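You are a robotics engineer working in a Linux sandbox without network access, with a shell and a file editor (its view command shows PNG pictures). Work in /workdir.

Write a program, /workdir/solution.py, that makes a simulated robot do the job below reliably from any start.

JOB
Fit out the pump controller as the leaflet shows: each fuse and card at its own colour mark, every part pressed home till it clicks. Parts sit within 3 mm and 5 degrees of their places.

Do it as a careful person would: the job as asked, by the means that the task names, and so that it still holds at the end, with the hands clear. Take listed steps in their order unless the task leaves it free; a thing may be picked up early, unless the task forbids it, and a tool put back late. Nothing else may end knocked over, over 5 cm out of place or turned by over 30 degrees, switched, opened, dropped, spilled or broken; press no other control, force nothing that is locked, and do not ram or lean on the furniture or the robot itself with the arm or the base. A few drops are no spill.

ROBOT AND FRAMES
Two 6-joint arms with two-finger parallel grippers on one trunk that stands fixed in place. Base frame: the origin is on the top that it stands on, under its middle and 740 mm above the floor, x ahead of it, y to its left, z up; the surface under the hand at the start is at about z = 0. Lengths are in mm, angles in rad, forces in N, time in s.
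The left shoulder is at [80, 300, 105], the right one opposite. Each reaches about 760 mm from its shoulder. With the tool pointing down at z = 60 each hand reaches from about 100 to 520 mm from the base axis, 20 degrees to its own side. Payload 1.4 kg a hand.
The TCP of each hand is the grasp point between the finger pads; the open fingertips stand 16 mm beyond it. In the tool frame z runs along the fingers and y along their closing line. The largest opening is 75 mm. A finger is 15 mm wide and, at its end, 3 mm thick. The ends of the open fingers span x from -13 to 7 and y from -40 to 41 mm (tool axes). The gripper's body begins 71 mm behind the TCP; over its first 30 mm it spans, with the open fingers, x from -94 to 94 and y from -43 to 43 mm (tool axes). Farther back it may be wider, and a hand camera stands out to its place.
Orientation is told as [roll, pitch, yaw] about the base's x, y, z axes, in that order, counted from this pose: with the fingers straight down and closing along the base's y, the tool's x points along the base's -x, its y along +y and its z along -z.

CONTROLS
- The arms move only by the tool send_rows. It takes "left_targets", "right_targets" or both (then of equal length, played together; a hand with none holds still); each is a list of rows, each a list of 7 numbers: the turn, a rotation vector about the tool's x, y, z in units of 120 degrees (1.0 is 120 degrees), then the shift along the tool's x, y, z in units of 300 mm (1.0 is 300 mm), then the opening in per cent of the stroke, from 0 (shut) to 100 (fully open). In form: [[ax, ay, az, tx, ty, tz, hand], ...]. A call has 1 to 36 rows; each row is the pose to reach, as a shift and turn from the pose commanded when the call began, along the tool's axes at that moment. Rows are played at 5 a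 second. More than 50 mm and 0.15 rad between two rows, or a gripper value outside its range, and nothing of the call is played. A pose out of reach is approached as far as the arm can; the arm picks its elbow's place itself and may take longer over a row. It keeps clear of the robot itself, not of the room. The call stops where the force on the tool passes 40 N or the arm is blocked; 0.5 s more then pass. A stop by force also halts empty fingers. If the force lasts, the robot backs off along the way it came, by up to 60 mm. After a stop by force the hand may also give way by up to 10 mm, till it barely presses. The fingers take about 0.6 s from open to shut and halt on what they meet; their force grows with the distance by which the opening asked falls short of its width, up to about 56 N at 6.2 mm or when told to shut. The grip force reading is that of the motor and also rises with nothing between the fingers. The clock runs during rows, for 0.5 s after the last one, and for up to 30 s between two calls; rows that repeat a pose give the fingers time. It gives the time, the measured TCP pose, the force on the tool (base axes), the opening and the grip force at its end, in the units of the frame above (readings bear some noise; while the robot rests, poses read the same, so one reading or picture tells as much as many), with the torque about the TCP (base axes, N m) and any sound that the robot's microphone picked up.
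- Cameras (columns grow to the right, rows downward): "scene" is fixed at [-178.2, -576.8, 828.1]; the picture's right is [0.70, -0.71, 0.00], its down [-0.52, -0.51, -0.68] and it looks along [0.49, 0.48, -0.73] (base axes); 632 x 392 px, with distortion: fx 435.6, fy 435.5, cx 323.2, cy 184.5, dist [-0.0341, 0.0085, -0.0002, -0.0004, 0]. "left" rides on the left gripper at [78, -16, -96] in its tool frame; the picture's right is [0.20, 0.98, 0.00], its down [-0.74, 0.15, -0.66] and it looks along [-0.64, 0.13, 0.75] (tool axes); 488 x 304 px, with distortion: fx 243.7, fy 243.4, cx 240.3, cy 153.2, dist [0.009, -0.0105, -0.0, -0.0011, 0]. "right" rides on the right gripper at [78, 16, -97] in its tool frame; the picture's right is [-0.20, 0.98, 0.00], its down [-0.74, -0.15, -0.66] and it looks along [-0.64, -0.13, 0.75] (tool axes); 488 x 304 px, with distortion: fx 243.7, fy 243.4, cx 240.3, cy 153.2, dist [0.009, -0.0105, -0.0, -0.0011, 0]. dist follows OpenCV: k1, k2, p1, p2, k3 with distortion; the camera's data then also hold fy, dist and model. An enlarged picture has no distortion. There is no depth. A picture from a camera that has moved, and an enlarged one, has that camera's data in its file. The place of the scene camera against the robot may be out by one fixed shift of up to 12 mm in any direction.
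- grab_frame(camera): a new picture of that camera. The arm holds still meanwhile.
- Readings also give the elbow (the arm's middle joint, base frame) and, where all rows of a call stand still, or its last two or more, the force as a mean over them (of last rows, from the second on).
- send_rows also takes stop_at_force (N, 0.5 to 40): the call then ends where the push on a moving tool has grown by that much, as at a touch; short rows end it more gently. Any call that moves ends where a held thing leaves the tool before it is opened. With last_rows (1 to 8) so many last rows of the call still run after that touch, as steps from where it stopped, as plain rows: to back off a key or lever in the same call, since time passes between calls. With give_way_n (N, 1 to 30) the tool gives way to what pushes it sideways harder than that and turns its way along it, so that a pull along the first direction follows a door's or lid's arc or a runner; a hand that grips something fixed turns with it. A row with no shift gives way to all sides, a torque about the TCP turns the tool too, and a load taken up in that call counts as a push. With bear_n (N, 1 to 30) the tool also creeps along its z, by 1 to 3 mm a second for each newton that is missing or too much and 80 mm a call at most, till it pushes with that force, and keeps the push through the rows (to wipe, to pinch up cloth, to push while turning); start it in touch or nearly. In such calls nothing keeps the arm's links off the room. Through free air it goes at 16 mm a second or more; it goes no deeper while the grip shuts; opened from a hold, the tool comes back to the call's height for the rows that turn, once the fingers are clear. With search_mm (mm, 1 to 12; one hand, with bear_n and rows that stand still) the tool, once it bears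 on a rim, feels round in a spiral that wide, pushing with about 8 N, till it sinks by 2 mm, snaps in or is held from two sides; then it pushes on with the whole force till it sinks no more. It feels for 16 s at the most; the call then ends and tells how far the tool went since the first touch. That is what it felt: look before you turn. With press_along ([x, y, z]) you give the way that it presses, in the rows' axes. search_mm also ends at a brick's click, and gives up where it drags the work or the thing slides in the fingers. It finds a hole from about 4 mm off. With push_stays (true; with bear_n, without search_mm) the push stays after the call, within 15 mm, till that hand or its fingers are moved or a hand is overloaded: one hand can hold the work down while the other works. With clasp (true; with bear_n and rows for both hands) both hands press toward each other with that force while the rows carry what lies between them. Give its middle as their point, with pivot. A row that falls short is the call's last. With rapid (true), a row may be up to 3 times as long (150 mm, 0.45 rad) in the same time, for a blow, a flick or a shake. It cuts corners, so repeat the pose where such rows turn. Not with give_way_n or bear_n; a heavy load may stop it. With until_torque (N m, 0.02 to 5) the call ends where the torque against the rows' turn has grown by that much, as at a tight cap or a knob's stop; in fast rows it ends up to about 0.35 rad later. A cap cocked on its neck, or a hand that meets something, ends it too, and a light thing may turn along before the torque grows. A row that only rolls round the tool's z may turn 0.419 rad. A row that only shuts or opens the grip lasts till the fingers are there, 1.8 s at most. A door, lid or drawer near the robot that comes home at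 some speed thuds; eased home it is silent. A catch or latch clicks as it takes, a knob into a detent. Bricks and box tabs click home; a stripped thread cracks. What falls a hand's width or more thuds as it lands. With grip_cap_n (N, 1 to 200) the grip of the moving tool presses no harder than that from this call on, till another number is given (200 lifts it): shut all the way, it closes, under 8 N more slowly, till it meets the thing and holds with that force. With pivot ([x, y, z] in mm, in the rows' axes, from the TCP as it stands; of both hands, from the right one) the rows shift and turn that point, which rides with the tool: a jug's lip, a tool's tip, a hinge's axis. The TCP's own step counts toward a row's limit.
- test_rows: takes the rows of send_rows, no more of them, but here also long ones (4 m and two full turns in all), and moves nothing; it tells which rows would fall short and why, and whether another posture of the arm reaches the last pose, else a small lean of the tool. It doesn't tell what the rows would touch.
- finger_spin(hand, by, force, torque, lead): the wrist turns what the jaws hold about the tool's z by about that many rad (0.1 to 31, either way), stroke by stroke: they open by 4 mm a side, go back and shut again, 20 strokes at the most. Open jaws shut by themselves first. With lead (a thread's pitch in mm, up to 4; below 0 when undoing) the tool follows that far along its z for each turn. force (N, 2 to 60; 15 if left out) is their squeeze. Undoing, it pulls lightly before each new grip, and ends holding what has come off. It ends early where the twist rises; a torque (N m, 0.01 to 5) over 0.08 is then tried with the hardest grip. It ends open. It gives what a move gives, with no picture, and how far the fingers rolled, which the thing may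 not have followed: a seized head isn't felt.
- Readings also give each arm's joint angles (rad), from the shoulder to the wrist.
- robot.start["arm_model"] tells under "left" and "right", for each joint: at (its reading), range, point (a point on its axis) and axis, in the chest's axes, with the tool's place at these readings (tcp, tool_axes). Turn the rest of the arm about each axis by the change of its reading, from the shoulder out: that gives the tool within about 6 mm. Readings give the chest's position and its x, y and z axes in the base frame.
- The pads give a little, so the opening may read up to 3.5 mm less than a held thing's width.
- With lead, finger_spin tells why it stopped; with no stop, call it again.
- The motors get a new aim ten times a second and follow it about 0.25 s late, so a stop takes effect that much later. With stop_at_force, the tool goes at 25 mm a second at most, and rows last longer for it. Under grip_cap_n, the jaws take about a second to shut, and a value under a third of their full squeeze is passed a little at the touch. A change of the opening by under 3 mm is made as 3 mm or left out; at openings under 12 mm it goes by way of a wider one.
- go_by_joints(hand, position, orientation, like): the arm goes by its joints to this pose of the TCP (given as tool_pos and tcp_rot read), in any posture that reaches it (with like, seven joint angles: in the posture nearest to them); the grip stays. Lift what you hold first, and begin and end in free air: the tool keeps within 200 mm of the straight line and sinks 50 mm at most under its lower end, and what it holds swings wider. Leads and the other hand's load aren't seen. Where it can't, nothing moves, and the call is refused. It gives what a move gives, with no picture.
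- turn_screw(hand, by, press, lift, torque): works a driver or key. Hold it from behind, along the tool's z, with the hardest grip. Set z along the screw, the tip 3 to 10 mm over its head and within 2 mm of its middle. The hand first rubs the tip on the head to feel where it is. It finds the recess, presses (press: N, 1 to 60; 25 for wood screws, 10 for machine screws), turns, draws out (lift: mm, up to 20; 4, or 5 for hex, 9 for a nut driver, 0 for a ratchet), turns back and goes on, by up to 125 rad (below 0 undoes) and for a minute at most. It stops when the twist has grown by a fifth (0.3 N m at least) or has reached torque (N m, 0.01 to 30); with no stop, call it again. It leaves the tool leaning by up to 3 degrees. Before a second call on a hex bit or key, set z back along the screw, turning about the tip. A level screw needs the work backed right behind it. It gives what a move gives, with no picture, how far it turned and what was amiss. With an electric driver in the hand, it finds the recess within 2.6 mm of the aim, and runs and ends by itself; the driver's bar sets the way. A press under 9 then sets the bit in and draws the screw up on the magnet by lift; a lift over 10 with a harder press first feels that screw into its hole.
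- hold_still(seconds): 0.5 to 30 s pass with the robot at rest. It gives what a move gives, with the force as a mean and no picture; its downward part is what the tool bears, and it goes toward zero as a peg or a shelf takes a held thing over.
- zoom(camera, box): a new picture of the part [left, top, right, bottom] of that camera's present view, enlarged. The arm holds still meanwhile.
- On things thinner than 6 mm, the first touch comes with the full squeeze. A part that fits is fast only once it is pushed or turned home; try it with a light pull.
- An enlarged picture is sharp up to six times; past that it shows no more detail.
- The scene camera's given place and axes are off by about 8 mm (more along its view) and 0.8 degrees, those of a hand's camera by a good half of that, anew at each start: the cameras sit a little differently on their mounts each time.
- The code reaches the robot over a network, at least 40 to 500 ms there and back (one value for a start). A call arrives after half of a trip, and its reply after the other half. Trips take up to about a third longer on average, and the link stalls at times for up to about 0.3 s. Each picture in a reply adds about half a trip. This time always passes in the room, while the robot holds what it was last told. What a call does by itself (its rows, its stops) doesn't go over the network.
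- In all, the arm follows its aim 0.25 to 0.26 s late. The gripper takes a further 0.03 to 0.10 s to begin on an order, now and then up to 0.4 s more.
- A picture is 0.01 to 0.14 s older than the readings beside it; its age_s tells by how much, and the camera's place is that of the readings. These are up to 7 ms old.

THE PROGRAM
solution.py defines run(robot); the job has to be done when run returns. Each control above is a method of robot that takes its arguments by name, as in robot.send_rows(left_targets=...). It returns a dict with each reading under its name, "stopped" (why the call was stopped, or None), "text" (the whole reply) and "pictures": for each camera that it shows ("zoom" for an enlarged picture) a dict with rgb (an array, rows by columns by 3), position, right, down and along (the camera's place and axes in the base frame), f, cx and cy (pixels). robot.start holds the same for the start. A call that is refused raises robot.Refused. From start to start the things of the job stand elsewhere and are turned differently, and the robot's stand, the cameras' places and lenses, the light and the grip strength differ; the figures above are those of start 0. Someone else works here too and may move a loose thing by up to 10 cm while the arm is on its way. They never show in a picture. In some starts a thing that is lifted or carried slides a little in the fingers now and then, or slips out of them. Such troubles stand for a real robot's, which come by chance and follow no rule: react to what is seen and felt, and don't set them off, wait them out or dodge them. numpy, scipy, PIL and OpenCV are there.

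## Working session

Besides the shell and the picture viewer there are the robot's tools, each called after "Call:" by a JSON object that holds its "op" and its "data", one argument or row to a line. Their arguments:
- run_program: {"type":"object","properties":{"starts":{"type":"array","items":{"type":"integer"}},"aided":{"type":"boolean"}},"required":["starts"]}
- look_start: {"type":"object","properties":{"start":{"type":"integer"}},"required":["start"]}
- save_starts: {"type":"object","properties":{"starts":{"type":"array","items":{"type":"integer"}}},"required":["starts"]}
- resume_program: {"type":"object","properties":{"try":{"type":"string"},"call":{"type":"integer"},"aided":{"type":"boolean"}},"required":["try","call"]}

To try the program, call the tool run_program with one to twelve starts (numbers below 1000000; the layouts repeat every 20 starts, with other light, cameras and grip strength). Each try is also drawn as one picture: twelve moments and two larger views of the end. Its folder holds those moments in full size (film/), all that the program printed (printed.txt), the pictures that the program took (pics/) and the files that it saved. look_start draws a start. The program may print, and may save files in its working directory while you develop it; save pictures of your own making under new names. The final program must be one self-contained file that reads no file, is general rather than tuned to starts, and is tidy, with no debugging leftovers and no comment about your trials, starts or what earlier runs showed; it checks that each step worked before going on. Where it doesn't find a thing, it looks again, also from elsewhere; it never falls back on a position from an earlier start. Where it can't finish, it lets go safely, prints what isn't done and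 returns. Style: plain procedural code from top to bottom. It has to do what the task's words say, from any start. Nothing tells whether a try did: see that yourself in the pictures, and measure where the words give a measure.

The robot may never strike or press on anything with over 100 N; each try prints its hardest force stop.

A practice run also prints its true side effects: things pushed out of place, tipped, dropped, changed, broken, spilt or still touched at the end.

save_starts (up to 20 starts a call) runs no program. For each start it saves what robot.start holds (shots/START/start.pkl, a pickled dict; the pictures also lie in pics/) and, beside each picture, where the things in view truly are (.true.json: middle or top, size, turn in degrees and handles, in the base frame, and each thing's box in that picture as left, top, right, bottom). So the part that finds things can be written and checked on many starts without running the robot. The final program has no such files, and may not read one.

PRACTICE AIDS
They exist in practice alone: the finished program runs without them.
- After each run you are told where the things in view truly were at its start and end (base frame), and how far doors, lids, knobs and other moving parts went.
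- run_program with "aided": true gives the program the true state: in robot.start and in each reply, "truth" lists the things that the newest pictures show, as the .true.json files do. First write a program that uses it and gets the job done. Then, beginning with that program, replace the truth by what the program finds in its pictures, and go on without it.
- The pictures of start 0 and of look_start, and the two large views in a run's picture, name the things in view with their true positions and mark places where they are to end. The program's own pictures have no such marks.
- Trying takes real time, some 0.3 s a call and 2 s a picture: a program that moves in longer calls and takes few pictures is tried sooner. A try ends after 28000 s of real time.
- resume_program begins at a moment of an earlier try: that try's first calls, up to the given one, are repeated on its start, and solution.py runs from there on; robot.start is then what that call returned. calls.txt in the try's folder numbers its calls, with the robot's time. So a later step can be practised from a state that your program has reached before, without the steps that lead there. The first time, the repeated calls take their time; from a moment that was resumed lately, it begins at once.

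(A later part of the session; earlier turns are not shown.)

View /workdir/v/s3.png

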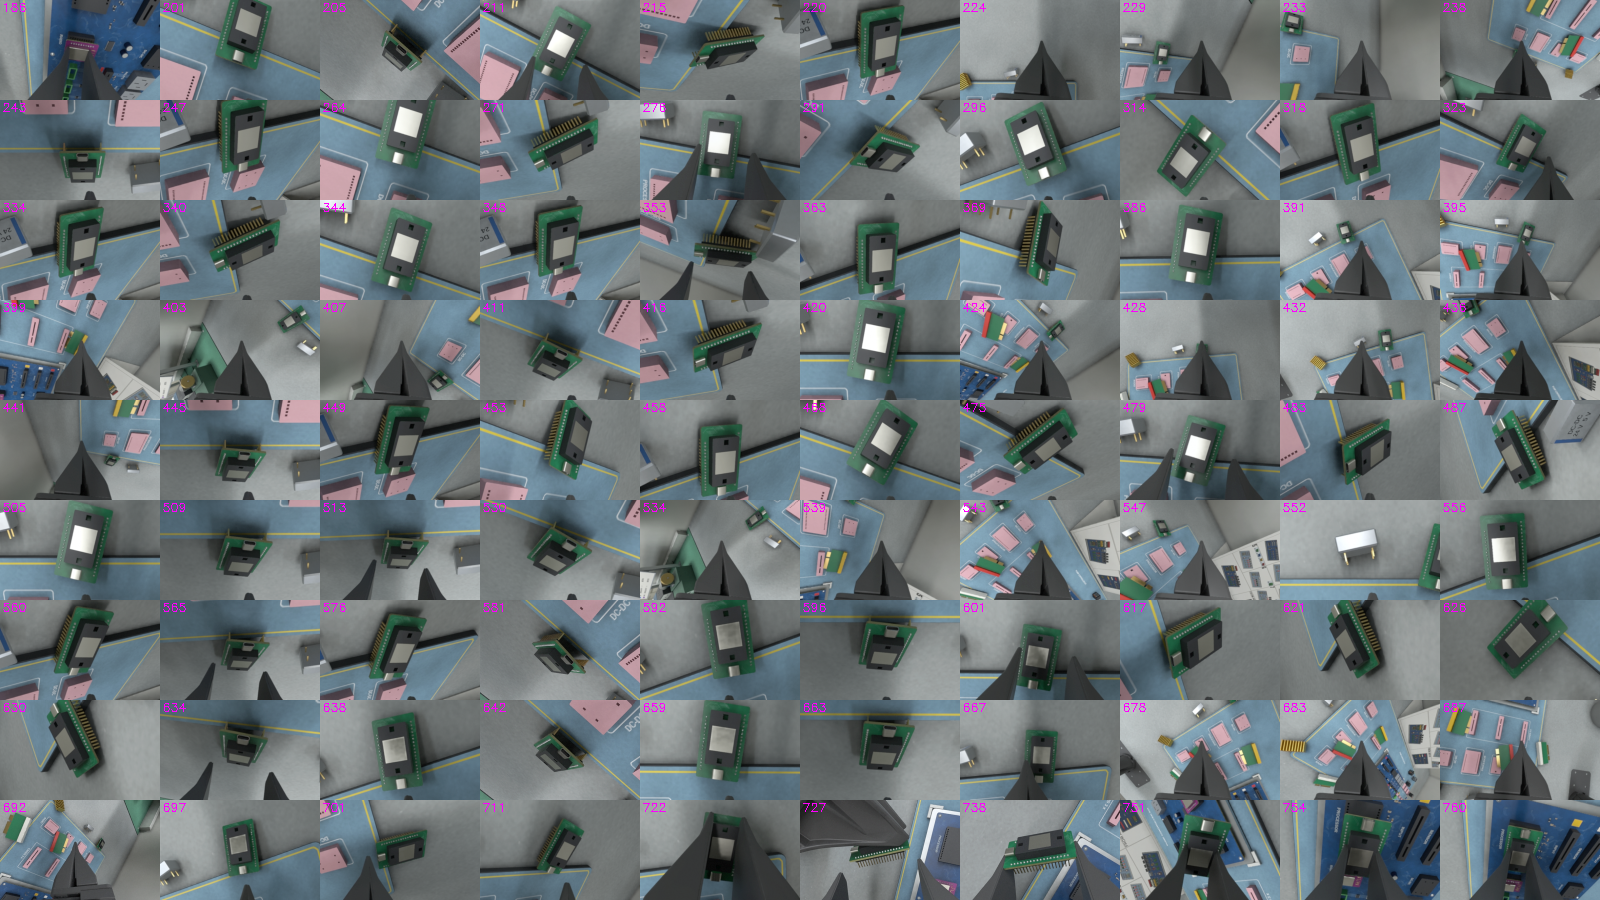

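View /workdir/v/s4.png

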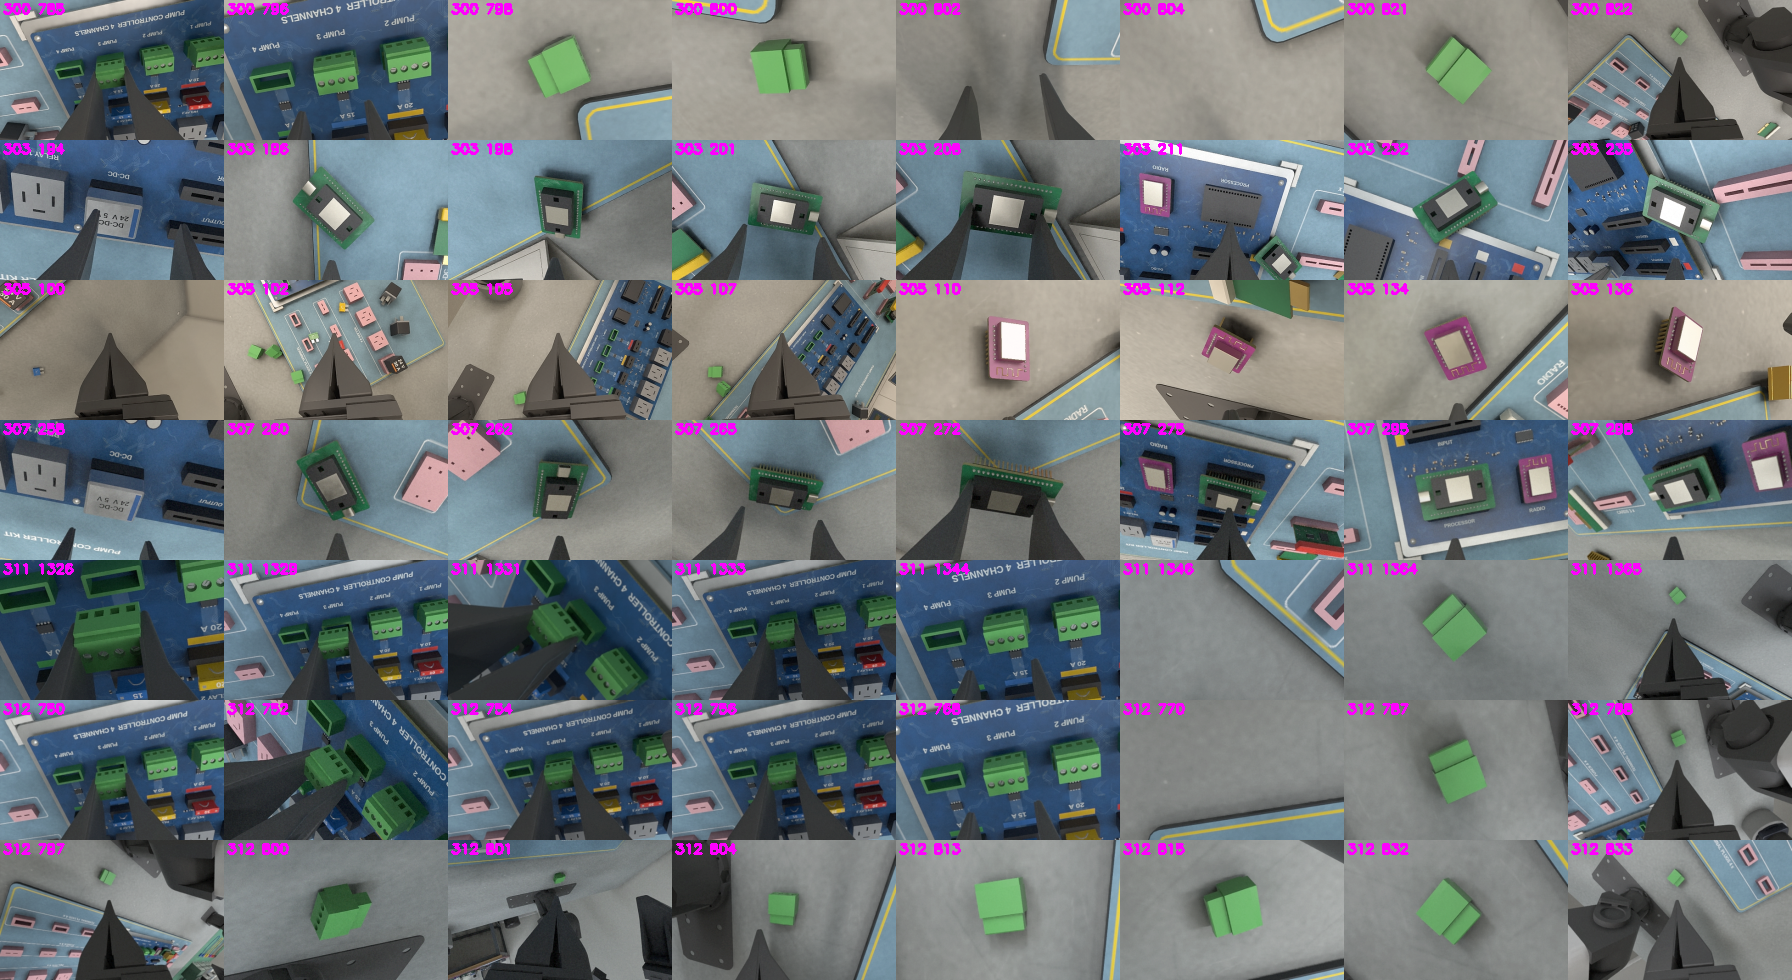

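View /workdir/v/s.png

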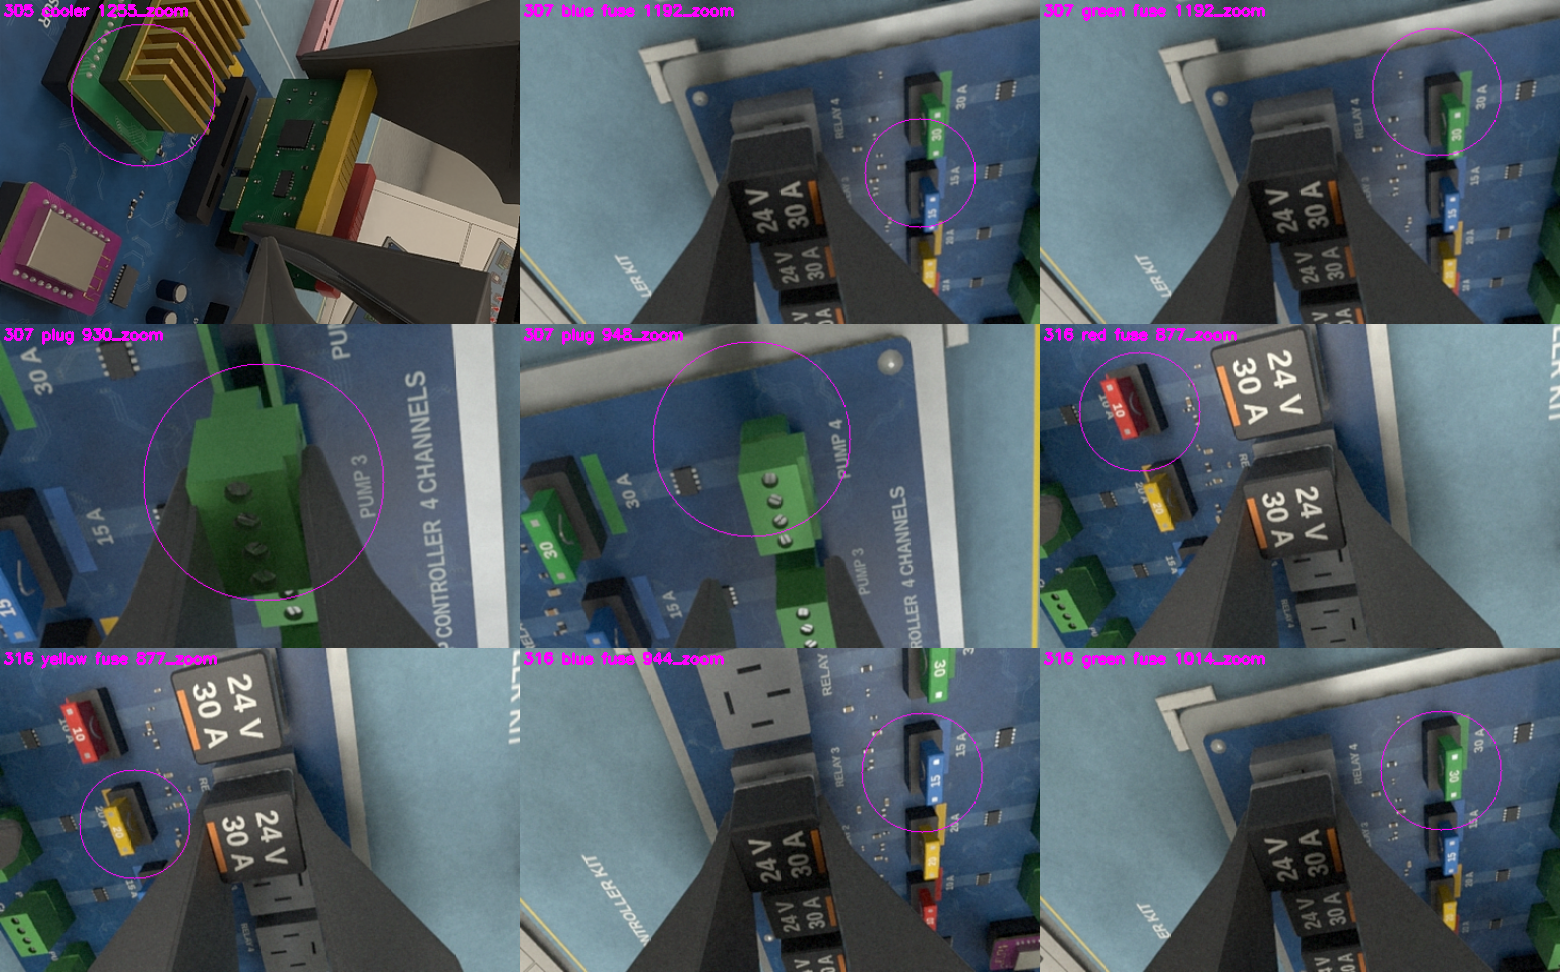

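View /workdir/v/s1.png

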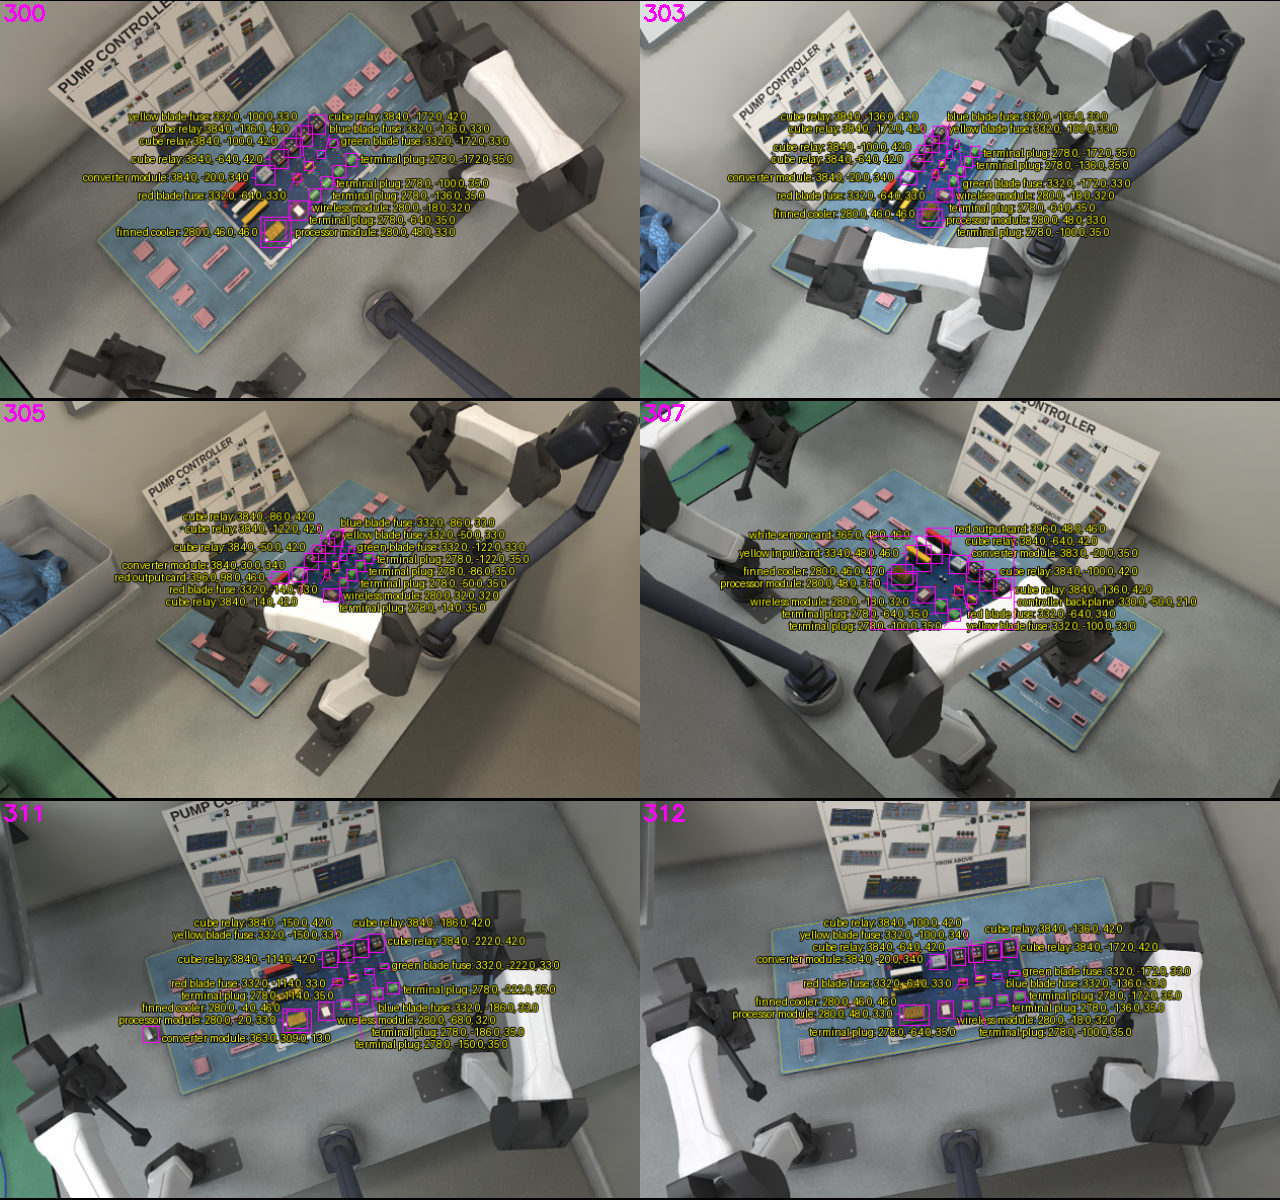

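View /workdir/v/s2.png

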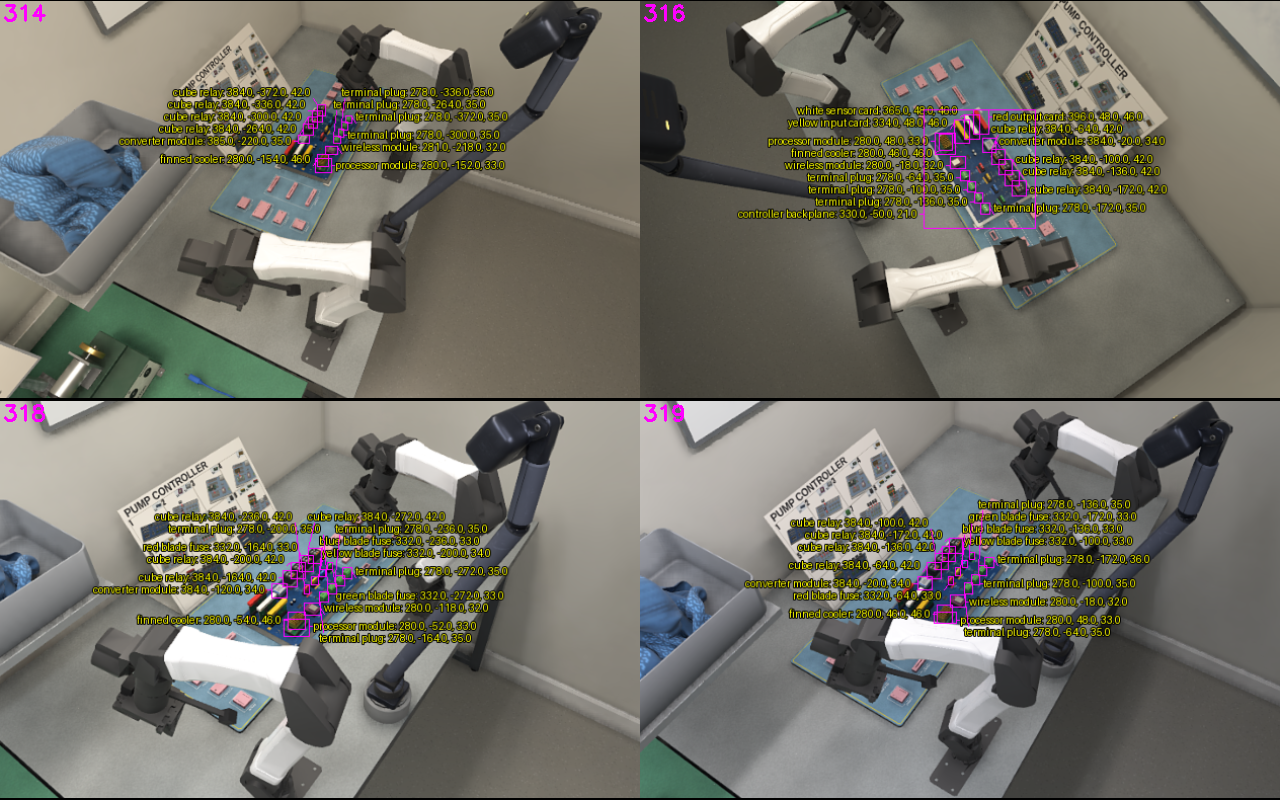

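```bash
cd /workdir && cmp solution.py runs/038_start318/solution.py && echo "delivered file is the one run in the last ten tries" && cat runs/038_start*/printed.txt | sort | uniq -c
```

```text
delivered file is the one run in the last ten tries
      9 All parts are fitted.
      1 Not fitted: converter
```

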